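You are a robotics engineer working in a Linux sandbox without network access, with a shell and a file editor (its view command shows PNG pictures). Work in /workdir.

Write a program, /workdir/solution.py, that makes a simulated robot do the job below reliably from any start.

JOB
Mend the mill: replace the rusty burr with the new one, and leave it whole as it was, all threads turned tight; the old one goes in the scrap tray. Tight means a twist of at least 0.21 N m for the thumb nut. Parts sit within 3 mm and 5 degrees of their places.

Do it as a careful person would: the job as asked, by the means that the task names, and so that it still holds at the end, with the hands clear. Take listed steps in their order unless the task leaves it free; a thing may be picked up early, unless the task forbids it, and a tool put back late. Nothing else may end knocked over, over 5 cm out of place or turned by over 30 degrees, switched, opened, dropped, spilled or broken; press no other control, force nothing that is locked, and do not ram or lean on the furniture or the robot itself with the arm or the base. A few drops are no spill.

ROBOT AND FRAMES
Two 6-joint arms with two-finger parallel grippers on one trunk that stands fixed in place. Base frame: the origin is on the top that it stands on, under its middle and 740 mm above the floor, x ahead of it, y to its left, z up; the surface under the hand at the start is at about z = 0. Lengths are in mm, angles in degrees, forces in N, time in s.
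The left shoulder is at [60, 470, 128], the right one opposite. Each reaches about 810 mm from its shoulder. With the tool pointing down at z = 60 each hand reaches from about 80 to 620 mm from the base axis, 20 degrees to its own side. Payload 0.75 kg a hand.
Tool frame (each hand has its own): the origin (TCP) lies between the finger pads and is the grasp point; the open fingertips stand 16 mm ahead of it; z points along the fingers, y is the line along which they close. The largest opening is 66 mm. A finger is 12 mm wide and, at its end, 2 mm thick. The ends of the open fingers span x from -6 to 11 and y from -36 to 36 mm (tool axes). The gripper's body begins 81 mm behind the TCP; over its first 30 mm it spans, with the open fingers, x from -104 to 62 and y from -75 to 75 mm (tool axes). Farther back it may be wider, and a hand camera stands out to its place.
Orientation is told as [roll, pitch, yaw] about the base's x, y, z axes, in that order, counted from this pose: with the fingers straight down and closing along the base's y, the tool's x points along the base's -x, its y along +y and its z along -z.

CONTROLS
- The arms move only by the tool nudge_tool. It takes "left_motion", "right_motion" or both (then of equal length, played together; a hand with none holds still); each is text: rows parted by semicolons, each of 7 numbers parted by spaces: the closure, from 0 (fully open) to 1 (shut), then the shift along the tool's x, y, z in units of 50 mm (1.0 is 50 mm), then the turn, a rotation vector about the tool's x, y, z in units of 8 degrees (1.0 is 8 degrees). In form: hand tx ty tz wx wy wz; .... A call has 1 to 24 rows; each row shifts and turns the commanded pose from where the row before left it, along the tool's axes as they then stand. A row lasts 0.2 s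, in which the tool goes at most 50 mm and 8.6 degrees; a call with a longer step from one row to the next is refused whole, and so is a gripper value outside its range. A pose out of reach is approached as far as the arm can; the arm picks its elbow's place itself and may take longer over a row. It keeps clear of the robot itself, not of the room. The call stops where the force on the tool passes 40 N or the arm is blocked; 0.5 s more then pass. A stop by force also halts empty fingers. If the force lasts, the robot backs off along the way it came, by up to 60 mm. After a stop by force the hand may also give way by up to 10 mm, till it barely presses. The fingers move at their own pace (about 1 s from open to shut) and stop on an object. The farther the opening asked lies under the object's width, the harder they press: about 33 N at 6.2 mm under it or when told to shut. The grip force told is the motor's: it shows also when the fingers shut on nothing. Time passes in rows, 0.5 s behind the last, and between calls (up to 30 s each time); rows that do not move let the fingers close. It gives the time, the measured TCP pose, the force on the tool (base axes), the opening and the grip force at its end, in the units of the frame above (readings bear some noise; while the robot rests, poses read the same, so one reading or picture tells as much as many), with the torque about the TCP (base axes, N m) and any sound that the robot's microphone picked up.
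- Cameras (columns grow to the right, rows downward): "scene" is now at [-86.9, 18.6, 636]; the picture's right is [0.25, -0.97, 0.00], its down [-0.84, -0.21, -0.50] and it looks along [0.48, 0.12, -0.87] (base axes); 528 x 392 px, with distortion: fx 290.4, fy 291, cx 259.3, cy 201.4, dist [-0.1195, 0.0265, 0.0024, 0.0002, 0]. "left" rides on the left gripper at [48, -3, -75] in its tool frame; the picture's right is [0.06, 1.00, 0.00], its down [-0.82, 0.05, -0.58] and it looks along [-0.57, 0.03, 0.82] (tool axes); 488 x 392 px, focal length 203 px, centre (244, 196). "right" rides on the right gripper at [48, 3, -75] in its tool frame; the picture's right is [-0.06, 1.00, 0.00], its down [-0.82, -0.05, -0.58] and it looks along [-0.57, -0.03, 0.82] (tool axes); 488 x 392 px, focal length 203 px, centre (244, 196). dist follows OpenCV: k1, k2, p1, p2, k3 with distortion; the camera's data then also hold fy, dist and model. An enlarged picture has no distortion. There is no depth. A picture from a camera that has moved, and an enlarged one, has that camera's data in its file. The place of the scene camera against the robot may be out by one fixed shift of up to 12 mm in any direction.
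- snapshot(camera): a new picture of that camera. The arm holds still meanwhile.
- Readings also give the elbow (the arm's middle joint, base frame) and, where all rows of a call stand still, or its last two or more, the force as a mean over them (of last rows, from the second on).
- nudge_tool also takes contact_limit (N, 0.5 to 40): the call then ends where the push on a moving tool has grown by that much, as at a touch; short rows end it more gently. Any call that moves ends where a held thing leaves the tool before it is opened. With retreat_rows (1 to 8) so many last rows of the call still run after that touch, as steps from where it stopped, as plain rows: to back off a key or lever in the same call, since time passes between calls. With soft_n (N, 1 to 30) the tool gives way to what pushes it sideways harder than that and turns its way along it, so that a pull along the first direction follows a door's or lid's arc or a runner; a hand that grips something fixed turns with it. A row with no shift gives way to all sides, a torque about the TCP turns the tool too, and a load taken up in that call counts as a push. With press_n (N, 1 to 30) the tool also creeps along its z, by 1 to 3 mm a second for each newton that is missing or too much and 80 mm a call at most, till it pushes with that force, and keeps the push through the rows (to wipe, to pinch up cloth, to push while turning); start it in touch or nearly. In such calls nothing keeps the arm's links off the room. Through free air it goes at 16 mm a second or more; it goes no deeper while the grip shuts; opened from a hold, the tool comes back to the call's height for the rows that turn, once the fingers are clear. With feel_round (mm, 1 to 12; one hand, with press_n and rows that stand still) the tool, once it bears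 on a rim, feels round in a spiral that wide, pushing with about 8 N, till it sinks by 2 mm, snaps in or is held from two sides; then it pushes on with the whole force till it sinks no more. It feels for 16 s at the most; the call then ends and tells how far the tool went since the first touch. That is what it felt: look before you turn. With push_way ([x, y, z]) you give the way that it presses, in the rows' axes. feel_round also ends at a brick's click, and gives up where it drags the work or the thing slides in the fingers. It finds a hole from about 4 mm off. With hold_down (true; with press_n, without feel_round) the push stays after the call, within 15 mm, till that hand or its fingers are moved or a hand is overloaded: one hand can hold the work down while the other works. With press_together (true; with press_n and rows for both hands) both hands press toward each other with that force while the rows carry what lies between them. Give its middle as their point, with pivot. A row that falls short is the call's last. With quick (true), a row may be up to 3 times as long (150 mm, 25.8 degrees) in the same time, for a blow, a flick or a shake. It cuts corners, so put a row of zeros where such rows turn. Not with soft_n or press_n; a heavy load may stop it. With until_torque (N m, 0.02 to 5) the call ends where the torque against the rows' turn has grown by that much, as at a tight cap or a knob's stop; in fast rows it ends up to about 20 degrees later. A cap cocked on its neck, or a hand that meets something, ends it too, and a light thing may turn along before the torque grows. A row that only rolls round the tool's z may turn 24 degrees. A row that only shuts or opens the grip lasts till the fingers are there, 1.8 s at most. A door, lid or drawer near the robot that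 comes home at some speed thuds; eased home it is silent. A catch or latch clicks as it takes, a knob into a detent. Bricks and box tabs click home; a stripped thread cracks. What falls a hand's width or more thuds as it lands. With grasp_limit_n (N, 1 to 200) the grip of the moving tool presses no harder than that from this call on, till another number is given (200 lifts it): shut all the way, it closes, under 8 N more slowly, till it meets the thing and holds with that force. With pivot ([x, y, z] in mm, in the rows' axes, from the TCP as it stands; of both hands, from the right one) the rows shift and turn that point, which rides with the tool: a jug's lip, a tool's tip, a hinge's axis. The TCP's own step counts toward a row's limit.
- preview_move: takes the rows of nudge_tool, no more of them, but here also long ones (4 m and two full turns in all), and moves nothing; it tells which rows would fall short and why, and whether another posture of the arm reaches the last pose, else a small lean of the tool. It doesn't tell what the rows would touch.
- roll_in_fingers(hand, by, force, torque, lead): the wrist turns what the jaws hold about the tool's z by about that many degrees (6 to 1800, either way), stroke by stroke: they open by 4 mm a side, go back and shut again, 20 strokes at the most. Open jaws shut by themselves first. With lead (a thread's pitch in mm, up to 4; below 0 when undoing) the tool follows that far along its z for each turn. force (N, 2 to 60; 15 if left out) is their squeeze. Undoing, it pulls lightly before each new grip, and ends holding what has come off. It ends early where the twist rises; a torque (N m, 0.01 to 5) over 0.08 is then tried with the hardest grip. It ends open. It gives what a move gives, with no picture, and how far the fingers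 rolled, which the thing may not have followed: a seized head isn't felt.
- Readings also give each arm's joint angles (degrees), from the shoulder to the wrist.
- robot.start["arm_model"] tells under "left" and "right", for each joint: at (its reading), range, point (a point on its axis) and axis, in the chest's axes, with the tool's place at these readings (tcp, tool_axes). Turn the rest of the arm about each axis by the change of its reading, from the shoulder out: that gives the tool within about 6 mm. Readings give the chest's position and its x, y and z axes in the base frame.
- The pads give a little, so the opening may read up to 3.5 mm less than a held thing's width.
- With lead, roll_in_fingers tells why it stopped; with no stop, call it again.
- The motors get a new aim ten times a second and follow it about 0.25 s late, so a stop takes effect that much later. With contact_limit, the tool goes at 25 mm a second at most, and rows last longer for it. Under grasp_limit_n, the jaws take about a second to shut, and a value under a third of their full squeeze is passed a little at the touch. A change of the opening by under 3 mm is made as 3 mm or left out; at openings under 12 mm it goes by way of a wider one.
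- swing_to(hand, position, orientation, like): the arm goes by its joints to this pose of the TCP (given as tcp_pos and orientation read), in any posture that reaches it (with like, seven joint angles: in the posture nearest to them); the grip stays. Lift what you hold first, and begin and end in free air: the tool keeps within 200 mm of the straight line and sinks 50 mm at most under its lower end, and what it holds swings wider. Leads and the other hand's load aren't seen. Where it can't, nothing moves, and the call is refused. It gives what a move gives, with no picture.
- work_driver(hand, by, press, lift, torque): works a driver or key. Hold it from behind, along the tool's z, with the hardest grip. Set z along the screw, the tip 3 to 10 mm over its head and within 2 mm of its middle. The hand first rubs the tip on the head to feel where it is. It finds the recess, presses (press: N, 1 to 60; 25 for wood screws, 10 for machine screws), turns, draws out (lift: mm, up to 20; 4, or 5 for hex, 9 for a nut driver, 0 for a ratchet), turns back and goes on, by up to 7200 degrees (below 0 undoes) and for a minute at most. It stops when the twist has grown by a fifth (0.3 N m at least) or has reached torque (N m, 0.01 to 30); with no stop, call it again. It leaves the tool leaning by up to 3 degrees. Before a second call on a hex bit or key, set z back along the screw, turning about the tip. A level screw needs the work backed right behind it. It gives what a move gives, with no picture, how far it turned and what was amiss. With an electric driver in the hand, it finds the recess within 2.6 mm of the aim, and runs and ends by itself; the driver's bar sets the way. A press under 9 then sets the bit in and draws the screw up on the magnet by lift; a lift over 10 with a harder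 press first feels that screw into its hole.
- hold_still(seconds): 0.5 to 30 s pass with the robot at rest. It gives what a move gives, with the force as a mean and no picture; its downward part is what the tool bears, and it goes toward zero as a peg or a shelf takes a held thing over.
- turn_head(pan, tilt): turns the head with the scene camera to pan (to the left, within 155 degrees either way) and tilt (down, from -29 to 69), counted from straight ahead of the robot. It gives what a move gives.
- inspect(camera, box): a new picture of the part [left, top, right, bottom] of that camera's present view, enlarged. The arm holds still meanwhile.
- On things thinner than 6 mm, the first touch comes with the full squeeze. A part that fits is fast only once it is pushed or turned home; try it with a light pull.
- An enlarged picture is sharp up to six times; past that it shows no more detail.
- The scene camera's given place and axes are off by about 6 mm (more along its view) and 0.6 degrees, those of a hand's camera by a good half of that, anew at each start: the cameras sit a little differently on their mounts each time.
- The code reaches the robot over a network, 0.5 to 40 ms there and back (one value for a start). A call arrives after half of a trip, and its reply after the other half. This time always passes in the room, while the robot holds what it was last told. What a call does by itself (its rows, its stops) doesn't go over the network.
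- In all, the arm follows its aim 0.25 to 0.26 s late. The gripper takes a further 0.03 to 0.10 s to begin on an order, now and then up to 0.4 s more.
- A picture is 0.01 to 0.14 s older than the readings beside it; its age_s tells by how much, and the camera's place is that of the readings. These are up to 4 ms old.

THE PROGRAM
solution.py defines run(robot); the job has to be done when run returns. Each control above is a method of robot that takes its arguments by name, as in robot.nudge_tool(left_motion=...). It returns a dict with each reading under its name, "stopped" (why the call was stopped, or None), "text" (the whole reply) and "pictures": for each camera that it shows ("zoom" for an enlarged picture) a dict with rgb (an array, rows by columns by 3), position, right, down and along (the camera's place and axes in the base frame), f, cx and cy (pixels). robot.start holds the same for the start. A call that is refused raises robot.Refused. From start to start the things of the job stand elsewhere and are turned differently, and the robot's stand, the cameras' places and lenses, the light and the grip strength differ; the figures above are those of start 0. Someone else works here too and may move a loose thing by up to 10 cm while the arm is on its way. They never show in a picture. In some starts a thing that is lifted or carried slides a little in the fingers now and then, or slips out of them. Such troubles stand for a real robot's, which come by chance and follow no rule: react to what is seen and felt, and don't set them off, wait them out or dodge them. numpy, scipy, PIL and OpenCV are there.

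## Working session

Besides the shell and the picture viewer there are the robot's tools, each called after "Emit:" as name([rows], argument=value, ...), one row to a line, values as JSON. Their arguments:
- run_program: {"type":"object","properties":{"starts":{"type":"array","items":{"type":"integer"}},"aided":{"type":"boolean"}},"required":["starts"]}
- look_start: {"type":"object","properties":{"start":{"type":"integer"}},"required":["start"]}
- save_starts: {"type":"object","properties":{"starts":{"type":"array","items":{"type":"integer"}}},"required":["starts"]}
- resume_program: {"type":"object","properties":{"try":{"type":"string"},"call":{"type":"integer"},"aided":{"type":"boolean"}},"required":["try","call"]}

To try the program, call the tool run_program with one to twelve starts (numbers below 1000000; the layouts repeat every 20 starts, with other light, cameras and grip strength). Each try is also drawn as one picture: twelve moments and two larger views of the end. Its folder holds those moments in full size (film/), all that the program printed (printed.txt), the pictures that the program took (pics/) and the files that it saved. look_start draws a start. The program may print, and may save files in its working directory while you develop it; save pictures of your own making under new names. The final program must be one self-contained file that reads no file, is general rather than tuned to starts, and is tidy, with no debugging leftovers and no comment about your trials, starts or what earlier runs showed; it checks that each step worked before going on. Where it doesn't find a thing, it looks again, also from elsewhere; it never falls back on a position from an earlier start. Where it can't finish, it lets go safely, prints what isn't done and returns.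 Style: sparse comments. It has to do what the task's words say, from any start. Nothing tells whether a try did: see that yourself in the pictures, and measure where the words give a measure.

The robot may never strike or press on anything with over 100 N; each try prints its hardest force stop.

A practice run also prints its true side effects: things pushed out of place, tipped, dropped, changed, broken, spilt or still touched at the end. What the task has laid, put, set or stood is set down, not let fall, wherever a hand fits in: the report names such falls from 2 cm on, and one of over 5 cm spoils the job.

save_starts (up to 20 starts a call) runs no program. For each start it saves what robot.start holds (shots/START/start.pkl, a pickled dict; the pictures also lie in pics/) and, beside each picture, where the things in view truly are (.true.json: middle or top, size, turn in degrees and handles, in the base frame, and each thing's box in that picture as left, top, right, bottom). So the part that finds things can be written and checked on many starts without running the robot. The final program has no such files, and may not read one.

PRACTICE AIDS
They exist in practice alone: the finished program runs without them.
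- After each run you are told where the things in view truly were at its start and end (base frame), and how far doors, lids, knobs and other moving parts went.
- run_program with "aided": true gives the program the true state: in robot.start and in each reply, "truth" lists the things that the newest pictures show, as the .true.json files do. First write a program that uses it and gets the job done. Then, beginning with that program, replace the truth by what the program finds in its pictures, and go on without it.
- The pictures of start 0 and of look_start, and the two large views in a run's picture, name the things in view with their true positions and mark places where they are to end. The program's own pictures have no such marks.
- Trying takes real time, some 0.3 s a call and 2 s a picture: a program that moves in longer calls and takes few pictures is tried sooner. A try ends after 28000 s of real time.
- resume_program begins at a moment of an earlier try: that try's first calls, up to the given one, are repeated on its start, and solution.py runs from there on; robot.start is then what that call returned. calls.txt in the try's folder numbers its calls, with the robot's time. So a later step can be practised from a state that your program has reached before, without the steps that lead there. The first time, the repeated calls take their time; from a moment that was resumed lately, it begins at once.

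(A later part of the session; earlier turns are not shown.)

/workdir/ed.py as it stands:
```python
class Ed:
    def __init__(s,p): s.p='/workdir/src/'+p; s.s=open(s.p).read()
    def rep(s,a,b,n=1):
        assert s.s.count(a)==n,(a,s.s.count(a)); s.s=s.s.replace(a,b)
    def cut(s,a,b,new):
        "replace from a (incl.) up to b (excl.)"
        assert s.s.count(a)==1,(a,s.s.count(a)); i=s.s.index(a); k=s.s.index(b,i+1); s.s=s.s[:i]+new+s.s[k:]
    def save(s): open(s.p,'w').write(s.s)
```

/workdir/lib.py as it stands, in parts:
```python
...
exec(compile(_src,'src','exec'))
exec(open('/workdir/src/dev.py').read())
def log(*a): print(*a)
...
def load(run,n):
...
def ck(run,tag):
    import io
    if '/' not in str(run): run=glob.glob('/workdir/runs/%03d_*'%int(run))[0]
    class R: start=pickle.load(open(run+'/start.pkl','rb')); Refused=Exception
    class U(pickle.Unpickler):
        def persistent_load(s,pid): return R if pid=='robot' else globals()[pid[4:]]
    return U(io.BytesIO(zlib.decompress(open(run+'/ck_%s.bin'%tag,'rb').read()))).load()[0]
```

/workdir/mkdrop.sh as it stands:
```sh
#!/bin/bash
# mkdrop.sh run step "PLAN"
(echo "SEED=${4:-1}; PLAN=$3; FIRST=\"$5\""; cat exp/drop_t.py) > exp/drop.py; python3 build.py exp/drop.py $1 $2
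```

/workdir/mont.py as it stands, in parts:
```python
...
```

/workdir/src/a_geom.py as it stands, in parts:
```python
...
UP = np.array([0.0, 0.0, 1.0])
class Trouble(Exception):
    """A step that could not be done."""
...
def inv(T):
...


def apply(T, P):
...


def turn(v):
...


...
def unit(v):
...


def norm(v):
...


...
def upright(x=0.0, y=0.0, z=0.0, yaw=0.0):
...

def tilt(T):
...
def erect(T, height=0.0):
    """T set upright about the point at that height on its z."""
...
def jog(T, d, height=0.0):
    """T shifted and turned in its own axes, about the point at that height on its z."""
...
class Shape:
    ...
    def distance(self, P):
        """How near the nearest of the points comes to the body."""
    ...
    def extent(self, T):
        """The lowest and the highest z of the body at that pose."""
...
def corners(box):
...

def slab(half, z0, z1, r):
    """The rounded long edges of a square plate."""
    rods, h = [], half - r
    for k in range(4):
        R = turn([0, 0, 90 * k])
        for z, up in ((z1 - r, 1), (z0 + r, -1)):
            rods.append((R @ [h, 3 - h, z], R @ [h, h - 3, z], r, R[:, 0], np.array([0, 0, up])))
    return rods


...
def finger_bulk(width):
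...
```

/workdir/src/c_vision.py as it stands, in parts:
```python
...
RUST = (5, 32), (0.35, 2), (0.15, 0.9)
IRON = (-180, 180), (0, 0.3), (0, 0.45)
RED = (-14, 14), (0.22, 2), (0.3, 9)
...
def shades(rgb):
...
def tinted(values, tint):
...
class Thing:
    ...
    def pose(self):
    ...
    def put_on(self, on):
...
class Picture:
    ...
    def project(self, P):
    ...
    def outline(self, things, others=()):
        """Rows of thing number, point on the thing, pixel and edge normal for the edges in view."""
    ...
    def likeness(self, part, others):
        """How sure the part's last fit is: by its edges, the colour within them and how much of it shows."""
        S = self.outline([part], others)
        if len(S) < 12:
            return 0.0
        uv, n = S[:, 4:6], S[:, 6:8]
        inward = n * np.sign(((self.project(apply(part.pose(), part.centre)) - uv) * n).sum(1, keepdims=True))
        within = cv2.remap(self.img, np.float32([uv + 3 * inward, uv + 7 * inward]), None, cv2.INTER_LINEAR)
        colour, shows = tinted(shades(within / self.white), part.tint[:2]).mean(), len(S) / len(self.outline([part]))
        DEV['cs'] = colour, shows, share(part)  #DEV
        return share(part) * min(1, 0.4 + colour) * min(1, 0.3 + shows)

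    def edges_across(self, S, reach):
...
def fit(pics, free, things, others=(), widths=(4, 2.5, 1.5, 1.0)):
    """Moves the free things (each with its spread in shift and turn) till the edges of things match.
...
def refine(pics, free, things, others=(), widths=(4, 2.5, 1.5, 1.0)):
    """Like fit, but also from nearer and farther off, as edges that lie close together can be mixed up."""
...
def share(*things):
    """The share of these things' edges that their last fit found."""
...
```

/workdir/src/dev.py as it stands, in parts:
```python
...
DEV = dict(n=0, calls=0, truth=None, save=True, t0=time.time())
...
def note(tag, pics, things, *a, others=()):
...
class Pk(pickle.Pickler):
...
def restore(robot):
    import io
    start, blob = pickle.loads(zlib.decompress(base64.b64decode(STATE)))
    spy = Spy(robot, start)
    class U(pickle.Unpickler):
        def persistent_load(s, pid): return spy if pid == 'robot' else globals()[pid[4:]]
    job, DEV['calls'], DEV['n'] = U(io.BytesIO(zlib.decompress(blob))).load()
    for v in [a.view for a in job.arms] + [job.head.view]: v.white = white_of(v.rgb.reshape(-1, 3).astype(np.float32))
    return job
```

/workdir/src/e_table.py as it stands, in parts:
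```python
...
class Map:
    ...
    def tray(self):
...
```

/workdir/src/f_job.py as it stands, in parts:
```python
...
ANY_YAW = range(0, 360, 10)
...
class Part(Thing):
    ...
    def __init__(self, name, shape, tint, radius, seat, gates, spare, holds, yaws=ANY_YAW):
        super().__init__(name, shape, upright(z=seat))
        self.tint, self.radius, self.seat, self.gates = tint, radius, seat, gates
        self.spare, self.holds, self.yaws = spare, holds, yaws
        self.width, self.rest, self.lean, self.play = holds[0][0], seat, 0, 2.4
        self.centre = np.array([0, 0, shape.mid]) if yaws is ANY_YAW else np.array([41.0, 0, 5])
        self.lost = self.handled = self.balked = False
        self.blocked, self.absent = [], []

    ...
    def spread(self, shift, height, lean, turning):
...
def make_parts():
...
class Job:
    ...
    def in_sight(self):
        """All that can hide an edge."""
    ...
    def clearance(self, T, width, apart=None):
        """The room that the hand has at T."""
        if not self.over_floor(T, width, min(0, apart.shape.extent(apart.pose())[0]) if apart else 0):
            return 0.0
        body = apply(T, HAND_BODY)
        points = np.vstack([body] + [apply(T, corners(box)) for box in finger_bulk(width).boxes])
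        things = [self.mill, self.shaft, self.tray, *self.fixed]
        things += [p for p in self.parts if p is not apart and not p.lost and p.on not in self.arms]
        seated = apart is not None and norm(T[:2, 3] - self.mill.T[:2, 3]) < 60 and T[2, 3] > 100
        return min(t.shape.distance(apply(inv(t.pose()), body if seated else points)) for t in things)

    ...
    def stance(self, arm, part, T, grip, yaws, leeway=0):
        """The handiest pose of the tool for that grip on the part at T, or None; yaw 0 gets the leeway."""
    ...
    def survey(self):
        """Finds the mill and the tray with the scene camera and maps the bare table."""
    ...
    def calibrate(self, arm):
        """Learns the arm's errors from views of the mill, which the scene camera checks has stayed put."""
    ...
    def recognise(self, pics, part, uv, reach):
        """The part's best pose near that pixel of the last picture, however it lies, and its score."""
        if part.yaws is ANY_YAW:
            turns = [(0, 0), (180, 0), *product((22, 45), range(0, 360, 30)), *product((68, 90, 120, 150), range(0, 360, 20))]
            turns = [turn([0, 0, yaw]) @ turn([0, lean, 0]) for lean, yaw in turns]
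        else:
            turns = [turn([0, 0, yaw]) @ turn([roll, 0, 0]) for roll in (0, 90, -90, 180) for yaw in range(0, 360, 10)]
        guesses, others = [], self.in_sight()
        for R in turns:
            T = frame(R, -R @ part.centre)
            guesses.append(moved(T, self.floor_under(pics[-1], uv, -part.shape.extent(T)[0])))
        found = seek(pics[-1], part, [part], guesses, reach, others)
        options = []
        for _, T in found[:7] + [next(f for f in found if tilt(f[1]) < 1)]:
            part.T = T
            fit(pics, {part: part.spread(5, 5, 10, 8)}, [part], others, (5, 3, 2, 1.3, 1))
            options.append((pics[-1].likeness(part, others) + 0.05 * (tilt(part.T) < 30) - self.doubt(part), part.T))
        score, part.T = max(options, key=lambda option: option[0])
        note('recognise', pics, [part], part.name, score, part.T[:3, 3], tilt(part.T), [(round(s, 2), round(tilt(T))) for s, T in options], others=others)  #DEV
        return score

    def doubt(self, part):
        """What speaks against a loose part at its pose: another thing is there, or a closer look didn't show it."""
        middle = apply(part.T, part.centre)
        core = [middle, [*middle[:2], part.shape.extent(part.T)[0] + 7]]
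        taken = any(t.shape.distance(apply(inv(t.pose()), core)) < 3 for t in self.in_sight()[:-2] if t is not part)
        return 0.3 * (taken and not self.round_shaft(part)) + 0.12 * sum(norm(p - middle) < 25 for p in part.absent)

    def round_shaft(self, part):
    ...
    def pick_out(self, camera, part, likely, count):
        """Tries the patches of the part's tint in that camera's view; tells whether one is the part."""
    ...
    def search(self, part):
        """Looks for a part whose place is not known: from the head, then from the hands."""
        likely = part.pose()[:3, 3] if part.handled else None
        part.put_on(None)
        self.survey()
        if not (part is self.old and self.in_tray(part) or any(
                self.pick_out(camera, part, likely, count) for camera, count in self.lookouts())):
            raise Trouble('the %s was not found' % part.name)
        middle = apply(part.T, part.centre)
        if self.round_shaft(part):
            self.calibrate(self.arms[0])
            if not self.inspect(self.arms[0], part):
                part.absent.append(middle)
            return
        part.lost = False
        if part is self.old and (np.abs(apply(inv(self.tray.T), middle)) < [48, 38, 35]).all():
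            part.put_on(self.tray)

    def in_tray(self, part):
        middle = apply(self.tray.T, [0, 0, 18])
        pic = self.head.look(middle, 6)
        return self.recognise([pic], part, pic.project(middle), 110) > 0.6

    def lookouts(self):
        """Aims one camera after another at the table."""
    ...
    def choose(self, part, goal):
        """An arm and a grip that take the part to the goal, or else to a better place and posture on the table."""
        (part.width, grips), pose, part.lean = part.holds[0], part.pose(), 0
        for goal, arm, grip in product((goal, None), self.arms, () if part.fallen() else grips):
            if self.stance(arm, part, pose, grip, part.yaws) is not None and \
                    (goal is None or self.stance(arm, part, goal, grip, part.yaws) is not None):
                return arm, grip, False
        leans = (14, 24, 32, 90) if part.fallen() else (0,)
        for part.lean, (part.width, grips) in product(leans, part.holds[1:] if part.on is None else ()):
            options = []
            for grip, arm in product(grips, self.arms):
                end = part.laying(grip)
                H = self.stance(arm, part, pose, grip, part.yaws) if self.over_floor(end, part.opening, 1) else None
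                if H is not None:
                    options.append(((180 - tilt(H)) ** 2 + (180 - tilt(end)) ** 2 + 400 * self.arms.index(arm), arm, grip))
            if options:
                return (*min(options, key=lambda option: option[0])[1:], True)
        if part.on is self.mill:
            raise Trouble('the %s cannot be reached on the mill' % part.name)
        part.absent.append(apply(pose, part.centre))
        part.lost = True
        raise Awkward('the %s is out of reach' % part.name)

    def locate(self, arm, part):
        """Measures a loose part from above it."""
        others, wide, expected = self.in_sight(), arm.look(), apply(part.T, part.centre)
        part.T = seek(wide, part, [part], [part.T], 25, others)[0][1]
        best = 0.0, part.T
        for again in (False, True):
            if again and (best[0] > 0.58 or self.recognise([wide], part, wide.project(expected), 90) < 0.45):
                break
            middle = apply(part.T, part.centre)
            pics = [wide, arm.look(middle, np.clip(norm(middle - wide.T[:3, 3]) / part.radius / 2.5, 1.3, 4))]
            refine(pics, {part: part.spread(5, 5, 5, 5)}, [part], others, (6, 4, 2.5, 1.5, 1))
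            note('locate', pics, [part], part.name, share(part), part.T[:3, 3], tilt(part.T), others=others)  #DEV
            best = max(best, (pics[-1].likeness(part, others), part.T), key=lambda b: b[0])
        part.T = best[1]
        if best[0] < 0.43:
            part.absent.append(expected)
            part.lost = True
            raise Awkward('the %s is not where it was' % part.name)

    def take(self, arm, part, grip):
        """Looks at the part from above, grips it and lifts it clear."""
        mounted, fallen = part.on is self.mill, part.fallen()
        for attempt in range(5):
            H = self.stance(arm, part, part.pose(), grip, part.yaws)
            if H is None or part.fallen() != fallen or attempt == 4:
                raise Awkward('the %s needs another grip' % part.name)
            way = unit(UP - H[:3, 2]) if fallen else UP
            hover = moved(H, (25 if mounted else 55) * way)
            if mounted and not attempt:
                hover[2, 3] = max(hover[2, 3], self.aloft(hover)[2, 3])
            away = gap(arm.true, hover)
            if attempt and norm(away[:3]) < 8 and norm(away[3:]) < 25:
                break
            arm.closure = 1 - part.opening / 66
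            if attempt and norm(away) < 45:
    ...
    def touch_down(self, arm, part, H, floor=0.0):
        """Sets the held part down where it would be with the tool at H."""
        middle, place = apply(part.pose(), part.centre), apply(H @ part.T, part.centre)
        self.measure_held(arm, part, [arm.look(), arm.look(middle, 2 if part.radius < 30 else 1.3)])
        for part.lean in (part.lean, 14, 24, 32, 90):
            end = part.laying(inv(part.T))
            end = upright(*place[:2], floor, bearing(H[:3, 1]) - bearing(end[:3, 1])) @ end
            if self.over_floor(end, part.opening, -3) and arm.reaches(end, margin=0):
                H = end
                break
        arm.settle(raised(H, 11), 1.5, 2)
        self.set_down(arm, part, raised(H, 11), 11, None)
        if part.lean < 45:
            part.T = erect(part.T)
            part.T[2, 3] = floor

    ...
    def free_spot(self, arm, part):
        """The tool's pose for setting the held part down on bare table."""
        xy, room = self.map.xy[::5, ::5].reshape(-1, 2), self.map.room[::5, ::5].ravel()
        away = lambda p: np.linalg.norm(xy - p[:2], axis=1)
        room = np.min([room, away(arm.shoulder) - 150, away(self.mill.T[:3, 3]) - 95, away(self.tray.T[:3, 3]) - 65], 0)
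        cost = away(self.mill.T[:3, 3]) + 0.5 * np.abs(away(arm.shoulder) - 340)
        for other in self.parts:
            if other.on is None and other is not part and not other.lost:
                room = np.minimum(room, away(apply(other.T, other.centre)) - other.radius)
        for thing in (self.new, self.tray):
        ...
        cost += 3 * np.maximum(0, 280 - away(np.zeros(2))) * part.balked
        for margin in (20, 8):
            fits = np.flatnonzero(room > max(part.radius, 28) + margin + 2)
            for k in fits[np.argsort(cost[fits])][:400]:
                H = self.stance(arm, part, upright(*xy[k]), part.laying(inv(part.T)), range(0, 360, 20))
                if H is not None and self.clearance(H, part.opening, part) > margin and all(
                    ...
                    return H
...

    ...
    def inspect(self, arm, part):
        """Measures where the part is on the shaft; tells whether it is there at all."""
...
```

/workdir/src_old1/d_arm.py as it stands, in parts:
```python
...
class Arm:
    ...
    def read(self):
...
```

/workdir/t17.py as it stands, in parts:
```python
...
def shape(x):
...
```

View /workdir/pics/m.png

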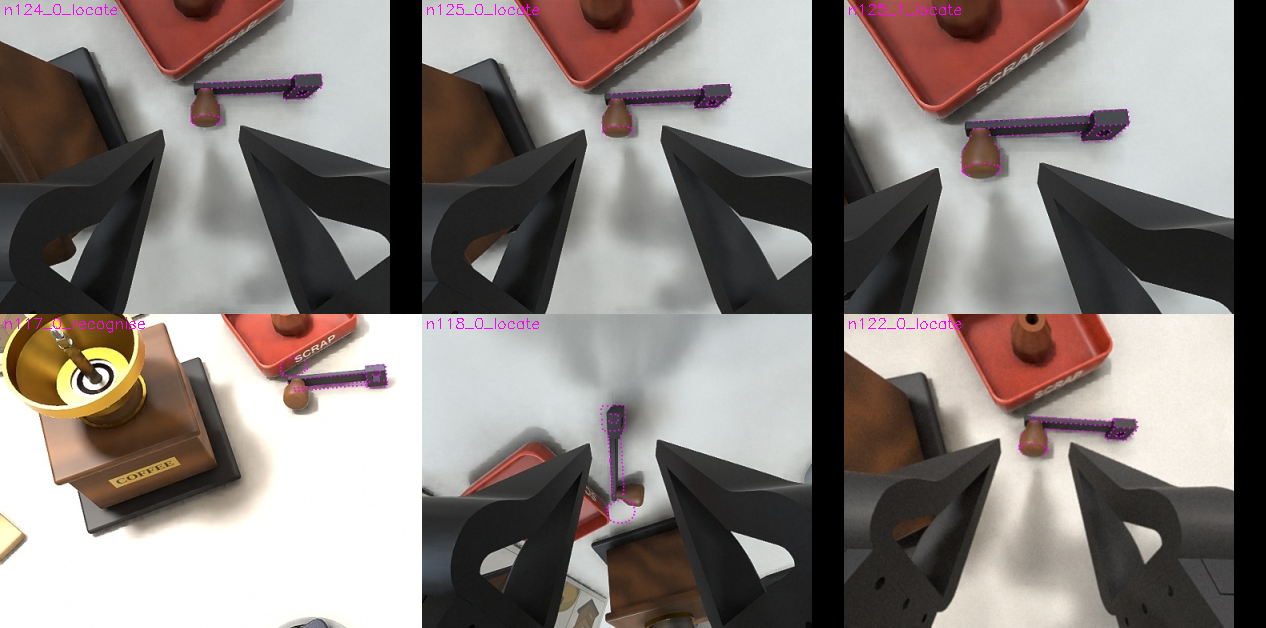

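```bash
cd /workdir && ls runs | awk -F_ '{print $1}' | uniq -c | tr '\n' ' ' ; echo; for d in runs/*; do [ -f $d/log.txt ] && grep -h "TROUBLE Slip" $d/log.txt | head -3 | sed "s|^|$(basename $d) |" | cut -c1-130; done | tail -40
```

```text
      1 002       1 003       1 004       1 005       1 006       1 007       2 008       1 009       1 010       1 011       1 012       1 013       1 014       1 015       1 016       1 017       1 018       1 019       1 020       1 021       1 022       1 023       1 024       1 025       1 026       1 027       1 028       4 029       6 030       6 031       1 032       1 033       1 034       1 035       1 036       1 037       1 038       8 039       1 040       8 044 
030_start12 [316] TROUBLE Slip the ring burr lies awkwardly ring burr
030_start2 [208] TROUBLE Slip stopped in row 6 (right hand): the held thing left the tool; the commanded pose is now the measured 
030_start2 [278] TROUBLE Slip stopped in row 6 (left hand): the held thing left the tool; the commanded pose is now the measured o
030_start3 [147] TROUBLE Slip the fingers missed the hopper hopper
030_start3 [268] TROUBLE Slip stopped in row 6 (left hand): the held thing left the tool; the commanded pose is now the measured o
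030_start7 [262] TROUBLE Slip the new burr lies awkwardly new burr
030_start7 [280] TROUBLE Slip the new burr lies awkwardly new burr
030_start7 [295] TROUBLE Slip the new burr lies awkwardly new burr
030_start9 [268] TROUBLE Slip the fingers missed the new burr new burr
031_start1 [237] TROUBLE Slip stopped in row 5 (left hand): the held thing left the tool; the commanded pose is now the measured o
031_start12 [1743] TROUBLE Slip the thumb nut is not on the shaft thumb nut
031_start7 [208] TROUBLE Slip stopped in row 6 (right hand): the held thing left the tool; the commanded pose is now the measured 
031_start9 [302] TROUBLE Slip stopped in row 7 (left hand): the held thing left the tool; the commanded pose is now the measured o
033_start4 [481] TROUBLE Slip the fingers missed the new burr new burr
033_start4 [501] TROUBLE Slip the fingers missed the new burr new burr
039_start25 [391] TROUBLE Slip the fingers missed the crank crank
044_start1022 [3317] TROUBLE Slip stopped in row 10 (right hand): the held thing left the tool; the commanded pose is now the meas
044_start1022 [3455] TROUBLE Slip the fingers missed the thumb nut thumb nut
044_start1035 [344] TROUBLE Slip the hopper is not in the fingers hopper
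```

```bash
cd /workdir && for n in "new burr" "ring burr" "hopper" "crank" "thumb nut"; do echo -n "$n: "; cat runs/039_*/log.txt runs/044_start10{14,23,35,36,40,48}/log.txt | grep "locate $n" | sed 's/\[ */[/2; s/ *\]/]/g; s/\s\+/ /g' | awk '{if ($NF<10) {z=$(NF-1); gsub(/\]/,"",z); printf "%.0f ", z}}'; echo; done; python3 t22.py 2>&1 | cut -c1-100
```

```text
new burr: 9 8 9 9 9 7 8 9 9 10 10 8 9 9 9 9 
ring burr: -1 -2 -3 5 1 -0 0 -2 -1 -1 -1 -1 -1 -1 -1 0 8 -2 0 1 
hopper: 2 2 2 -0 -1 -1 0 1 -1 -1 1 1 0 -2 -1 2 2 1 0 -2 -2 0 0 
crank: 2 2 1 -1 -1 -0 1 2 1 0 1 -2 0 1 -2 
thumb nut: -1 -1 0 0 1 -0 -0 -1 -1 -1 1 0 1 -0 
044_start1022 339 ['0.71 low -5.7', '0.62 low -0.6']
044_start1022 340 ['0.71 low -5.4', '0.66 low -0.3']
044_start1022 341 ['0.72 low -5.4', '0.63 low -0.3']
044_start1022 342 ['0.72 low -5.0', '0.73 low 0.1']
039_start1 45 ['0.80 low -0.6', '0.49 low 4.2']
039_start12 52 ['0.77 low -1.5', '0.48 low 3.1']
039_start24 54 ['0.74 low 0.1', '0.48 low 5.0']
039_start25 55 ['0.80 low 0.0', '0.50 low 4.9']
039_start28 48 ['0.75 low 0.5', '0.47 low 5.3']
039_start30 45 ['0.73 low -0.1', '0.45 low 4.8']
039_start31 51 ['0.76 low -0.1', '0.46 low 4.8']
039_start33 53 ['0.78 low -0.7', '0.50 low 4.2']
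044_start1014 52 ['0.77 low -1.0', '0.47 low 3.9']
044_start1022 51 ['0.78 low 0.1', '0.48 low 5.0']
044_start1023 54 ['0.77 low -1.4', '0.49 low 3.5']
044_start1035 48 ['0.68 low 1.1', '0.42 low 6.0']
044_start1036 49 ['0.78 low 0.1', '0.48 low 5.0']
044_start1040 49 ['0.74 low 1.1', '0.47 low 5.9']
044_start1048 54 ['0.76 low -0.2', '0.48 low 4.7']
```

```bash
cd /workdir && cat > e1.py <<'EOF'
from ed import Ed
e=Ed('f_job.py')
e.rep("""            turns = [turn([0, 0, yaw]) @ turn([roll, 0, 0]) for roll in (0, 90, -90, 180) for yaw in range(0, 360, 10)]
""","""            turns = [turn([0, 0, yaw]) @ turn([0, pitch, 0]) @ turn([roll, 0, 0])
                     for roll, pitch in ((0, 0), (72, 3), (-72, 3), (180, -16)) for yaw in range(0, 360, 10)]
""")
e.rep("""        taken = any(t.shape.distance(apply(inv(t.pose()), core)) < 3 for t in self.in_sight()[:-2] if t is not part)
        return 0.3 * (taken and not self.round_shaft(part)) + 0.12 * sum(norm(p - middle) < 25 for p in part.absent)
""","""        taken = any(t.shape.distance(apply(inv(t.pose()), core)) < (20 if t in self.fixed else 3)
                    for t in self.in_sight()[:-2] + self.fixed if t is not part)
        return 0.3 * (taken and not self.round_shaft(part)) + 0.12 * sum(norm(p - middle) < 25 for p in part.absent)
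""")
e.rep("""            refine(pics, {part: part.spread(5, 5, 5, 5)}, [part], others, (6, 4, 2.5, 1.5, 1))
            note('locate', pics, [part], part.name, share(part), part.T[:3, 3], tilt(part.T), others=others)  #DEV
            best = max(best, (pics[-1].likeness(part, others), part.T), key=lambda b: b[0])
        part.T = best[1]
""","""            for part.T in [part.T] + [jog(part.T, np.array([0, 0, 0, 180, 0, 0]), 10.5)] * (part is self.nut):
                refine(pics, {part: part.spread(5, 5, 5, 5)}, [part], others, (6, 4, 2.5, 1.5, 1))
                note('locate', pics, [part], part.name, share(part), part.T[:3, 3], tilt(part.T), others=others)  #DEV
                sunk = np.clip(-2 - part.shape.extent(part.T)[0], 0, 3)
                best = max(best, (pics[-1].likeness(part, others) - 0.06 * sunk, part.T), key=lambda b: b[0])
        part.T = best[1]
""")
e.rep("""        self.lost = self.handled = self.balked = False
""","""        self.knob = [] if yaws is ANY_YAW else corners(((77, -5, 19), (87, 5, 29)))
        self.lost = self.handled = self.balked = False
""")
e.rep("""            raise Trouble('the %s was not found' % part.name)
        middle""","""            if likely is not None and norm(likely[:2] - self.mill.T[:2, 3]) < 60 and self.calibrated_inspect(part):
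                return
            raise Trouble('the %s was not found' % part.name)
        middle""") if 0 else None
e.save()
e=Ed('c_vision.py')
e.rep("""        within = cv2.remap(self.img, np.float32([uv + 3 * inward, uv + 7 * inward]), None, cv2.INTER_LINEAR)
        colour, shows = tinted(shades(within / self.white), part.tint[:2]).mean(), len(S) / len(self.outline([part]))
        DEV['cs'] = colour, shows, share(part)  #DEV
        return share(part) * min(1, 0.4 + colour) * min(1, 0.3 + shows)
""","""        colour, shows = self.share_of(part.tint, [uv + 3 * inward, uv + 7 * inward]), len(S) / len(self.outline([part]))
        wood = self.share_of(WOOD, [self.project(apply(part.pose(), part.knob))]) if len(part.knob) else 1
        DEV['cs'] = colour, shows, share(part), wood  #DEV
        return share(part) * min(1, 0.4 + colour) * min(1, 0.3 + shows) * min(1, 0.65 + 0.7 * wood)

    def share_of(self, tint, pixels):
        colours = cv2.remap(self.img, np.float32(pixels), None, cv2.INTER_LINEAR)
        return tinted(shades(colours / self.white), tint[:2]).mean()
""")
e.rep("""IRON = (""","""WOOD = (0, 40), (0.25, 2), (0.15, 0.9)
IRON = (""")
e.save()
EOF
python3 e1.py && cat > t23.py <<'EOF'
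from lib import *
import re
for d in sorted(glob.glob('runs/044_*')+glob.glob('runs/039_*')):
    out=[]
    for m in list(re.finditer(r'NOTE (\d+) (locate|recognise) crank',open(d+'/log.txt').read()))[:(40 if '1019' in d else 1)]:
        r=load(d,int(m[1])); c=make_parts()[4]; c.T=r['poses']['crank']
        fit(r['P'],{c:[.1]*6},[c],r['fingers'],(1,)); DEV['cs']=[0]*4
        l=r['P'][-1].likeness(c,r['fingers'])
        out.append('%s:%.2f c%.1f w%.1f'%(m[1],l,DEV['cs'][0],DEV['cs'][3]))
    print(d[5:],' | '.join(out))
EOF
python3 t23.py
```

```text
039_start1 40:0.80 c0.8 w1.0
039_start12 45:0.80 c0.8 w1.0
039_start24 49:0.82 c0.8 w1.0
039_start25 47:0.81 c0.8 w1.0
039_start28 43:0.78 c0.8 w1.0
039_start30 40:0.79 c0.8 w1.0
039_start31 46:0.75 c0.8 w1.0
039_start33 48:0.81 c0.8 w1.0
044_start1014 47:0.75 c0.7 w1.0
044_start1019 42:0.18 c0.3 w0.0 | 43:0.13 c1.0 w0.0 | 44:0.36 c1.0 w0.0 | 45:0.27 c1.0 w0.0 | 78:0.30 c1.0 w0.0 | 79:0.26 c0.5 w0.0 | 80:0.33 c1.0 w0.0 | 81:0.25 c1.0 w0.0 | 82:0.26 c1.0 w0.0 | 83:0.23 c0.5 w0.0 | 84:0.32 c1.0 w0.0 | 85:0.33 c1.0 w0.0 | 86:0.33 c1.0 w0.0 | 87:0.30 c1.0 w0.0 | 88:0.31 c1.0 w0.0 | 89:0.28 c0.4 w0.0 | 90:0.34 c1.0 w0.0 | 91:0.44 c0.9 w0.2 | 92:0.29 c0.7 w0.8 | 93:0.22 c0.9 w0.0 | 94:0.37 c1.0 w0.0 | 95:0.31 c0.7 w0.0 | 96:0.29 c0.8 w1.0 | 97:0.10 c0.0 w0.2 | 98:0.36 c0.9 w0.0 | 99:0.34 c1.0 w0.0 | 101:0.23 c1.0 w0.0 | 102:0.33 c0.6 w0.0 | 103:0.32 c1.0 w0.0 | 104:0.27 c1.0 w0.0 | 105:0.27 c1.0 w0.0 | 106:0.28 c0.5 w0.1 | 107:0.27 c1.0 w0.0 | 108:0.34 c1.0 w0.0 | 109:0.38 c1.0 w0.0 | 110:0.19 c0.8 w0.4 | 111:0.14 c1.0 w0.0 | 112:0.22 c1.0 w0.0 | 114:0.35 c1.0 w0.0 | 115:0.26 c1.0 w0.0
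044_start1022 45:0.84 c0.8 w1.0
044_start1023 49:0.77 c0.8 w1.0
044_start1035 43:0.77 c0.8 w1.0
044_start1036 44:0.81 c0.8 w1.0
044_start1040 44:0.83 c0.8 w1.0
044_start1048 49:0.78 c0.8 w1.0
```

```bash
cd /workdir && cat > e1.py <<'EOF'
from ed import Ed
e=Ed('f_job.py')
e.cut("        likely = part.pose()[:3, 3] if part.handled else None\n","    def in_tray(self, part):","""        part.put_on(None)
        last, likely = part.T, apply(part.T, part.centre) if part.handled else None
        self.survey()
        found = part is self.old and self.in_tray(part) or any(
            self.pick_out(camera, part, likely, count) for camera, count in self.lookouts())
        part.T = part.T if found else last
        middle = apply(part.T, part.centre)
        if self.round_shaft(part):
            self.calibrate(self.arms[0])
            if not self.inspect(self.arms[0], part):
                part.absent.append(middle)
        elif found:
            part.lost = False
            if part is self.old and (np.abs(apply(inv(self.tray.T), middle)) < [48, 38, 35]).all():
                part.put_on(self.tray)
        if part.lost and not found:
            raise Trouble('the %s was not found' % part.name)

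""")
e.rep("""[apply(T, corners(box)) for box in finger_bulk(width).boxes])""","""[apply(T, lattice(box)) for box in finger_bulk(width).boxes])""")
e.rep("""                    options.append(((180 - tilt(H)) ** 2 + (180 - tilt(end)) ** 2 + 400 * self.arms.index(arm), arm, grip))
""","""                    cost = (180 - tilt(H)) ** 2 + (180 - tilt(end)) ** 2 + 400 * self.arms.index(arm)
                    options.append((cost + 100 * max(0, 12 - self.clearance(H, part.opening, part)), arm, grip))
""")
e.save()
e=Ed('a_geom.py')
e.rep("""def slab(half""","""def lattice(box):
    return np.array(list(product(*np.linspace(*box, 3).T)))


def slab(half""")
e.save()
EOF
python3 e1.py && sed -n '/def search/,/def in_tray/p' src/f_job.py | head -8; grep -n "CHECKPOINT" runs/039_start24/log.txt | tr '\n' ' ' | cut -c1-900; ./mkdrop.sh runs/039_start24 step115 "[('crank',10,200),('crank',20,200),('crank',40,150),('crank',60,200),('crank',30,220),('crank',15,180)]" 1 ""
```

```text
    def search(self, part):
        """Looks for a part whose place is not known: from the head, then from the hands."""
        part.put_on(None)
        last, likely = part.T, apply(part.T, part.centre) if part.handled else None
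        self.survey()
        found = part is self.old and self.in_tray(part) or any(
            self.pick_out(camera, part, likely, count) for camera, count in self.lookouts())
        part.T = part.T if found else last
3:[0] CHECKPOINT step0 real 0 10:[5] CHECKPOINT step5 real 8 117:[75] CHECKPOINT step75 real 169 131:[83] CHECKPOINT step83 real 180 158:[98] CHECKPOINT step98 real 213 186:[115] CHECKPOINT step115 real 239 213:[130] CHECKPOINT step130 real 269 246:[149] CHECKPOINT step149 real 298 270:[162] CHECKPOINT step162 real 347 305:[182] CHECKPOINT step182 real 391 331:[196] CHECKPOINT step196 real 449 369:[218] CHECKPOINT step218 real 494 397:[233] CHECKPOINT step233 real 526 441:[262] CHECKPOINT step262 real 584 524:[304] CHECKPOINT step304 real 668 539:[308] CHECKPOINT step308 real 680 545:[313] CHECKPOINT step313 real 692 557:[320] CHECKPOINT step320 real 707 625:[355] CHECKPOINT step355 real 780 641:[364] CHECKPOINT step364 real 794 699:[394] CHECKPOINT step394 real 846 711:[401] CHECKPOINT step401 real 856 757:[426] CHECKPOINT step426 real 903 773:[435] CHECKPOINT step435 real 917 808:[453]
['[115] CHECKPOINT step115 real 239\n']
```

Emit:
resume_program(try="039_start24", call=115, aided=true)

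```text
start 24: the program crashed; ended at 227 s after 15 calls; force stops 0; side effects: none; picture: runs/045_start24/film.png
truly, at the start (base frame, mm): coffee mill middle [208.0, -21.0, 99.0], turned -67.0 degrees; new burr middle [292.0, 152.0, 23.0], turned 14.0 degrees; ring burr middle [208.0, -21.0, 110.0], turned -67.0 degrees; bean hopper middle [208.0, -21.0, 145.0], turned -67.0 degrees; mill crank middle [224.0, -59.0, 196.0], turned -67.0 degrees; thumb nut middle [208.0, -21.0, 196.0], turned -67.0 degrees; rusty burr middle [208.0, -21.0, 111.0], turned -67.0 degrees; mill scrap top [340.0, -211.0, 4.0], turned -71.0 degrees; scrap tray middle [340.0, -211.0, 12.0], turned -71.0 degrees; coffee mill leaflet middle [556.0, -159.0, 133.0], turned -96.0 degrees; spare part board middle [295.0, 170.0, 5.0], turned -90.0 degrees
truly, at the end (base frame, mm): coffee mill middle [207.0, -21.0, 99.0], turned -67.0 degrees; new burr middle [292.0, 152.0, 23.0], turned 14.0 degrees; ring burr middle [208.0, -21.0, 110.0], turned -67.0 degrees; bean hopper middle [208.0, -21.0, 145.0], turned -67.0 degrees; mill crank middle [210.0, -169.0, 18.0], turned -138.0 degrees; thumb nut middle [39.0, -158.0, 8.0], turned 174.0 degrees; rusty burr middle [207.0, -21.0, 111.0], turned -67.0 degrees; mill scrap top [340.0, -211.0, 4.0], turned -71.0 degrees; small yellow t-shirt middle [348.0, -611.0, 32.0], its own corners (two of the hem, then the upper outer ends) [[269.0, -615.0, 1.0], [341.0, -607.0, 1.0], [397.0, -709.0, 1.0], [294.0, -534.0, 1.0]], the middle of its top edge [432.0, -633.0, 5.0], 21% lying open; scrap tray middle [340.0, -211.0, 12.0], turned -71.0 degrees; spare part board middle [295.0, 170.0, 5.0], turned -90.0 degrees
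Traceback (most recent call last):
  File "solution.py", line 1919, in run
    j.mend(); j.finish()
    ~~~~~~^^
  File "solution.py", line 1763, in mend
    if not self.step():
           ~~~~~~~~~^^
  File "solution.py", line 1918, in <lambda>
    j.step=None; del j.step; Job.step=lambda s: step()
                                                ~~~~^^
  File "solution.py", line 1913, in step
    elif lost: j.search(lost[0]); tlog(lost[0])
               ~~~~~~~~^^^^^^^^^
  File "solution.py", line 1251, in search
    found = part is self.old and self.in_tray(part) or any(
                                                       ~~~^
  File "solution.py", line 1252, in <genexpr>
    self.pick_out(camera, part, likely, count) for camera, count in self.lookouts())
    ~~~~~~~~~~~~~^^^^^^^^^^^^^^^^^^^^^^^^^^^^^
  File "solution.py", line 1239, in pick_out
    score = self.recognise([near], part, near.project(p), reach)
  File "solution.py", line 1207, in recognise
    options.append((pics[-1].likeness(part, others) + 0.05 * (tilt(part.T) < 30) - self.doubt(part), part.T))
                    ~~~~~~~~~~~~~~~~~^^^^^^^^^^^^^^
  File "solution.py", line 373, in likeness
    wood = self.share_of(WOOD, [self.project(apply(part.pose(), part.knob))]) if len(part.knob) else 1
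                                                                                     ^^^^^^^^^
AttributeError: 'Part' object has no attribute 'knob'
```

```bash
cd /workdir && python3 - <<'EOF'
s=open('src/dev.py').read()
s=s.replace("""    return job
""","""    for p, q in zip(job.parts, make_parts()):
        p.holds, p.knob = q.holds, q.knob
        for k, v in vars(q).items(): p.__dict__.setdefault(k, v)
    return job
""")
open('src/dev.py','w').write(s)
s=open('lib.py').read()
s=s.replace("""    return U(io.BytesIO(zlib.decompress(open(run+'/ck_%s.bin'%tag,'rb').read()))).load()[0]""","""    job=U(io.BytesIO(zlib.decompress(open(run+'/ck_%s.bin'%tag,'rb').read()))).load()[0]
    for p,q in zip(job.parts,make_parts()):
        p.holds,p.knob=q.holds,q.knob
        for k,v in vars(q).items(): p.__dict__.setdefault(k,v)
    return job""")
open('lib.py','w').write(s)
EOF
./mkdrop.sh runs/039_start24 step115 "[('crank',10,200),('crank',20,200),('crank',40,150),('crank',60,200),('crank',30,220),('crank',15,180)]" 1 ""
```

```text
['[115] CHECKPOINT step115 real 239\n']
```

Emit:
resume_program(try="039_start24", call=115, aided=true)

```text
start 24: the program ran to its end; ended at 853 s after 325 calls; force stops 0; side effects: mill crank was dropped, not set down; picture: runs/046_start24/film.png
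truly, at the start (base frame, mm): coffee mill middle [208.0, -21.0, 99.0], turned -67.0 degrees; new burr middle [292.0, 152.0, 23.0], turned 14.0 degrees; ring burr middle [208.0, -21.0, 110.0], turned -67.0 degrees; bean hopper middle [208.0, -21.0, 145.0], turned -67.0 degrees; mill crank middle [224.0, -59.0, 196.0], turned -67.0 degrees; thumb nut middle [208.0, -21.0, 196.0], turned -67.0 degrees; rusty burr middle [208.0, -21.0, 111.0], turned -67.0 degrees; mill scrap top [340.0, -211.0, 4.0], turned -71.0 degrees; scrap tray middle [340.0, -211.0, 12.0], turned -71.0 degrees; coffee mill leaflet middle [556.0, -159.0, 133.0], turned -96.0 degrees; spare part board middle [295.0, 170.0, 5.0], turned -90.0 degrees
truly, at the end (base frame, mm): coffee mill middle [207.0, -21.0, 99.0], turned -66.0 degrees; new burr middle [292.0, 152.0, 23.0], turned 14.0 degrees; ring burr middle [208.0, -21.0, 110.0], turned -66.0 degrees; bean hopper middle [208.0, -21.0, 145.0], turned -66.0 degrees; mill crank middle [178.0, -270.0, 14.0], turned -138.0 degrees; thumb nut middle [39.0, -158.0, 8.0], turned 174.0 degrees; rusty burr middle [207.0, -21.0, 111.0], turned -66.0 degrees; mill scrap top [340.0, -211.0, 4.0], turned -71.0 degrees; small yellow t-shirt middle [348.0, -611.0, 32.0], its own corners (two of the hem, then the upper outer ends) [[269.0, -615.0, 1.0], [341.0, -607.0, 1.0], [397.0, -709.0, 1.0], [294.0, -534.0, 1.0]], the middle of its top edge [432.0, -633.0, 5.0], 20% lying open; scrap tray middle [340.0, -211.0, 12.0], turned -71.0 degrees; spare part board middle [295.0, 170.0, 5.0], turned -90.0 degrees
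the crank needs another grip
the crank needs another grip
no room to lay down the crank
no room to lay down the crank
no room to lay down the crank
no room to lay down the crank
Not done: the new burr is not in its place; the ring burr is not in its place; the hopper is not in its place; the crank is not in its place; the thumb nut is not in its place; the thumb nut is not tight; the rusty burr is not seen in the scrap tray
```

```bash
cd /workdir && grep "DROPPED\|RESULT\|TROUBLE\|recognise\|locate\|TRUTH crank\|touch\|down \|held \|CHECKPOINT" runs/046_start24/log.txt | sed 's/\s\+/ /g; s/\[ /[/g; s/ mill \[.*//; s/ \[(.*//' | cut -c1-110 | tail -75
```

```text
[252] TRUTH crank [102.0, -232.0, 18.0] -59.00 0
[252] CHECKPOINT step252 real 299
[256] NOTE 32 locate crank 0.75 [80.46 -192.92 0.18] 1.14
[260] TRUTH crank [101.0, -233.0, 18.0] -59.00 0
[261] CHECKPOINT step261 real 314
[261] RESULT ok crank 8
[268] DROPPED crank 59.84 200
[268] CHECKPOINT step268 real 339
[274] NOTE 34 recognise crank 0.76 [437.36 -364.06 13.94] 71.47
[274] TRUTH crank [403.0, -342.0, 14.0] 124.00 72
[274] CHECKPOINT step274 real 351
[277] NOTE 35 locate crank 0.78 [440.99 -366.94 10. ] 71.29
[280] NOTE 36 locate crank 0.79 [440.92 -367.12 10.02] 71.25
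[284] TRUTH crank [403.0, -342.0, 14.0] 124.00 72
[285] CHECKPOINT step285 real 366
[289] held crank 0.71 [-0.25 1.19 -0.28 -1.85 4.74 -1.8 ] at [-15.42 -81.11 26.1 ]
[296] down crank [183.16 -214.33 3.43] 14.01
[298] TRUTH crank [142.0, -229.0, 18.0] -162.00 0
[298] CHECKPOINT step298 real 391
[302] NOTE 37 locate crank 0.80 [183.15 -212.26 -0.2 ] 0.49
[306] TRUTH crank [142.0, -229.0, 18.0] -162.00 0
[307] CHECKPOINT step307 real 407
[307] RESULT ok crank 5
[316] DROPPED crank 30.26 220
[316] CHECKPOINT step316 real 445
[322] NOTE 39 recognise crank 0.67 [254.68 -528.85 12.14] 70.77
[323] NOTE 40 recognise crank 0.63 [254.73 -528.65 12.33] 70.87
[324] NOTE 41 recognise crank 0.66 [254.62 -528.62 12.32] 70.67
[325] NOTE 42 recognise crank -0.03 [11.04 -368.63 2.38] 6.47
[325] TRUTH crank [258.0, -486.0, 14.0] 65.00 72
[325] CHECKPOINT step325 real 468
[328] NOTE 43 locate crank 0.77 [255.12 -528.85 10.62] 75.02
[331] TRUTH crank [258.0, -486.0, 14.0] 65.00 72
[332] CHECKPOINT step332 real 481
[337] held crank 0.60 [-1. -0.98 0.86 -1.41 -2.43 -1.12] at [-22.95 -83.28 15.7 ]
[345] down crank [202.91 -229.04 11.47] 89.87
[347] TRUTH crank [178.0, -271.0, 14.0] -139.00 72
[347] CHECKPOINT step347 real 521
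[351] NOTE 44 locate crank 0.66 [197.3 -225.97 15.55] 90.01
[351] NOTE 45 recognise crank 0.42 [199.77 -227.79 13.44] 71.61
[354] NOTE 46 locate crank 0.64 [197.75 -226.17 19.23] 89.66
[354] NOTE 47 recognise crank 0.44 [198.64 -227.2 13.15] 71.19
[360] TRUTH crank [178.0, -271.0, 14.0] -139.00 72
[361] CHECKPOINT step361 real 544
[367] held crank 0.61 [1.27 0.22 0.36 0.5 -6.93 0.8 ] at [-16.99 -82.08 -5.2 ]
[371] down crank [107.55 -245.42 18.52] 96.03
[373] TRUTH crank [140.0, -217.0, 14.0] 20.00 72
[373] CHECKPOINT step373 real 576
[377] NOTE 48 locate crank 0.71 [105.57 -244.34 9.82] 74.21
[380] NOTE 49 locate crank 0.77 [105.95 -244.05 9.79] 73.41
[385] TRUTH crank [140.0, -217.0, 14.0] 20.00 72
[386] CHECKPOINT step386 real 592
[392] held crank 0.57 [-0.87 -0.89 0.42 -2.01 -3.09 -1.05] at [-22.49 -83.19 14.91]
[401] down crank [204.33 -228.4 10.9 ] 89.80
[403] TRUTH crank [178.0, -271.0, 14.0] -139.00 72
[403] CHECKPOINT step403 real 630
[407] NOTE 50 locate crank 0.65 [199.06 -226.3 18.2 ] 98.87
[407] NOTE 51 recognise crank 0.40 [201.88 -227.97 13.32] 74.79
[407] TROUBLE Awkward the crank needs another grip crank
[407] TRUTH crank [178.0, -271.0, 14.0] -139.00 72
[407] CHECKPOINT step407 real 638
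[410] NOTE 52 locate crank 0.65 [199.56 -226.31 21.25] 96.79
[410] NOTE 53 recognise crank 0.45 [202.06 -228.31 13.71] 75.19
[418] TRUTH crank [179.0, -271.0, 14.0] -139.00 72
[419] CHECKPOINT step419 real 655
[419] TROUBLE Trouble no room to lay down the crank crank
[419] TRUTH crank [179.0, -270.0, 43.0] -139.00 72
[419] CHECKPOINT step419 real 672
[419] TROUBLE Trouble no room to lay down the crank crank
[419] TRUTH crank [179.0, -270.0, 43.0] -139.00 72
[419] CHECKPOINT step419 real 690
[419] TROUBLE Trouble no room to lay down the crank crank
[419] TRUTH crank [179.0, -270.0, 43.0] -139.00 72
[434] down crank [199.09 -225.51 21.83] 96.48
[436] TRUTH crank [178.0, -270.0, 14.0] -138.00 72
```

```bash
cd /workdir && R=runs/046_start24; grep "DROPPED\|RESULT\|TROUBLE\|TRUTH crank" $R/log.txt | sed 's/\s\+/ /g; s/\[ /[/g; s/ mill \[.*//' | head -24 | tr '\n' ';'; python3 mont.py 3 0.8 $R/n044_0*.jpg $R/n044_1*.jpg $R/n045_0*.jpg $R/n043_0*.jpg $R/n039_0*.jpg $R/n051_0*.jpg; python3 - <<'EOF'
from lib import *
for n in (45,47,51):
    r=load('runs/046_start24',n); c=make_parts()[4]; c.T=r['poses']['crank']
    fit(r['P'],{c:[.1]*6},[c],r['fingers'],(1,)); print(r['P'][-1].likeness(c,r['fingers']),DEV['cs'])
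EOF
```

```text
[123] DROPPED crank 9.89 200;[130] TRUTH crank [211.0, -166.0, 18.0] -138.00 0;[139] TRUTH crank [211.0, -166.0, 18.0] -138.00 0;[153] TRUTH crank [144.0, -219.0, 18.0] -120.00 0;[163] TRUTH crank [143.0, -219.0, 18.0] -120.00 0;[164] RESULT ok crank 5;[171] DROPPED crank 20.53 200;[177] TRUTH crank [104.0, -193.0, 18.0] 118.00 0;[186] TRUTH crank [104.0, -193.0, 18.0] 118.00 0;[187] RESULT ok crank 3;[193] DROPPED crank 39.79 150;[201] TRUTH crank [164.0, -169.0, 14.0] -180.00 72;[211] TRUTH crank [165.0, -168.0, 14.0] -180.00 72;[226] TRUTH crank [141.0, -225.0, 14.0] -114.00 72;[231] TROUBLE Awkward the crank needs another grip crank;[231] TRUTH crank [141.0, -225.0, 14.0] -114.00 72;[239] TRUTH crank [142.0, -224.0, 14.0] -114.00 72;[252] TRUTH crank [102.0, -232.0, 18.0] -59.00 0;[260] TRUTH crank [101.0, -233.0, 18.0] -59.00 0;[261] RESULT ok crank 8;[268] DROPPED crank 59.84 200;[274] TRUTH crank [403.0, -342.0, 14.0] 124.00 72;[284] TRUTH crank [403.0, -342.0, 14.0] 124.00 72;[298] TRUTH crank [142.0, -229.0, 18.0] -162.00 0;0.3886024464983236 (np.float64(0.5853658536585366), 0.3942307692307692, 0.5680730204426826, np.float64(1.0))
0.411129667652715 (np.float64(0.5760869565217391), 0.46, 0.5542130087921958, np.float64(1.0))
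0.4038430053393553 (np.float64(0.5595238095238095), 0.3853211009174312, 0.6141333833077782, np.float64(1.0))
```

View /workdir/pics/m.png

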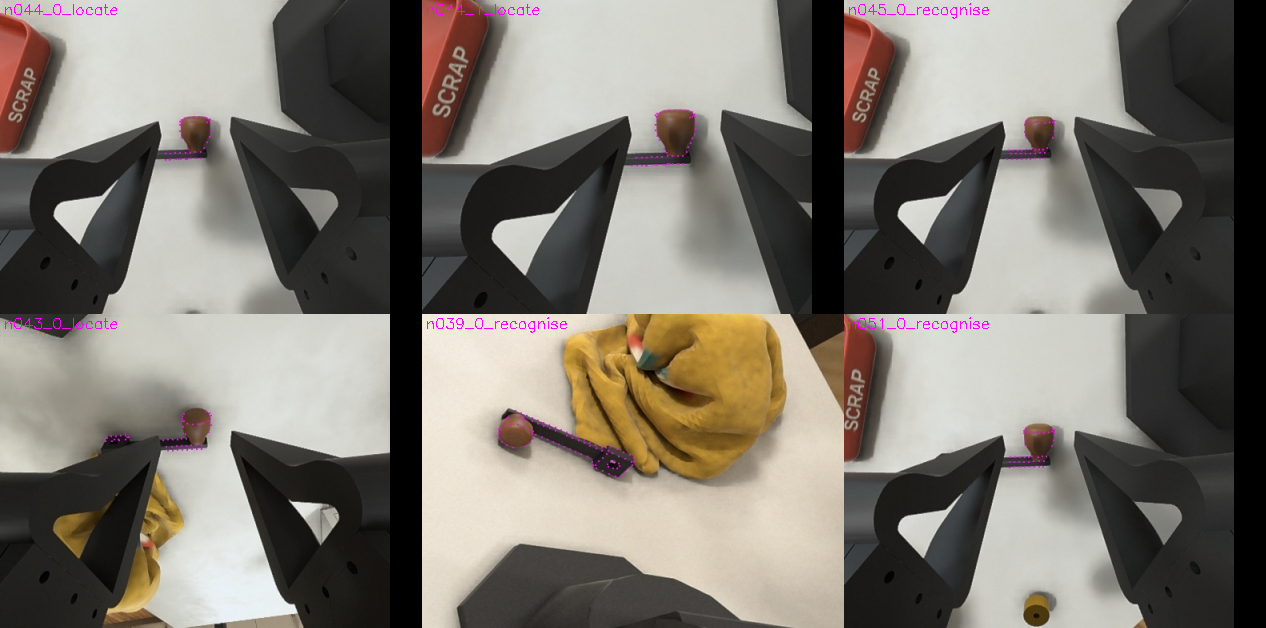

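```bash
cd /workdir && cat > e1.py <<'EOF'
from ed import Ed
e=Ed('f_job.py')
e.rep("way = unit(UP - H[:3, 2]) if fallen else UP","way = unit(UP * (H[2, 0] < 0) - H[:3, 2]) if fallen else UP")
e.rep("""        if part.lean < 45:
            part.T = erect(part.T)
""","""        part.lost = part.lean > 45
        if not part.lost:
            part.T = erect(part.T)
""")
e.rep("for margin in (20, 8):","for margin, lift in ((20, 0), (8, 0), (8, 8)):")
e.rep("H = self.stance(arm, part, upright(*xy[k]), part.laying","H = self.stance(arm, part, upright(*xy[k], lift), part.laying")
e.save()
EOF
python3 e1.py; ./mkdrop.sh runs/039_start24 step115 "[('crank',60,200),('crank',40,220),('crank',50,150),('crank',70,200),('crank',30,220),('crank',80,180)]" 2 ""
```

```text
['[115] CHECKPOINT step115 real 239\n']
```

Emit:
resume_program(try="039_start24", call=115, aided=true)

```text
start 24: the program ran to its end; ended at 1176 s after 541 calls; force stops 0; side effects: none; picture: runs/047_start24/film.png
truly, at the start (base frame, mm): coffee mill middle [208.0, -21.0, 99.0], turned -67.0 degrees; new burr middle [292.0, 152.0, 23.0], turned 14.0 degrees; ring burr middle [208.0, -21.0, 110.0], turned -67.0 degrees; bean hopper middle [208.0, -21.0, 145.0], turned -67.0 degrees; mill crank middle [224.0, -59.0, 196.0], turned -67.0 degrees; thumb nut middle [208.0, -21.0, 196.0], turned -67.0 degrees; rusty burr middle [208.0, -21.0, 111.0], turned -67.0 degrees; mill scrap top [340.0, -211.0, 4.0], turned -71.0 degrees; scrap tray middle [340.0, -211.0, 12.0], turned -71.0 degrees; coffee mill leaflet middle [556.0, -159.0, 133.0], turned -96.0 degrees; spare part board middle [295.0, 170.0, 5.0], turned -90.0 degrees
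truly, at the end (base frame, mm): coffee mill middle [207.0, -21.0, 99.0], turned -67.0 degrees; new burr middle [292.0, 152.0, 23.0], turned 14.0 degrees; ring burr middle [208.0, -21.0, 110.0], turned -67.0 degrees; bean hopper middle [208.0, -21.0, 145.0], turned -67.0 degrees; mill crank middle [101.0, -319.0, 8.0], turned 44.0 degrees; thumb nut middle [39.0, -158.0, 8.0], turned 174.0 degrees; rusty burr middle [207.0, -21.0, 111.0], turned -67.0 degrees; mill scrap top [340.0, -211.0, 4.0], turned -71.0 degrees; small yellow t-shirt middle [348.0, -611.0, 32.0], its own corners (two of the hem, then the upper outer ends) [[269.0, -615.0, 1.0], [341.0, -607.0, 1.0], [397.0, -709.0, 1.0], [294.0, -534.0, 1.0]], the middle of its top edge [432.0, -633.0, 5.0], 21% lying open; scrap tray middle [340.0, -211.0, 12.0], turned -71.0 degrees; spare part board middle [295.0, 170.0, 5.0], turned -90.0 degrees
the crank is out of reach
the crank is out of reach
the crank is out of reach
the crank is out of reach
the crank is out of reach
the crank is not where it was
the crank was not found
Not done: the new burr is not in its place; the ring burr is not in its place; the hopper is not in its place; the crank is not in its place; the thumb nut is not in its place; the thumb nut is not tight; the rusty burr is not seen in the scrap tray
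```

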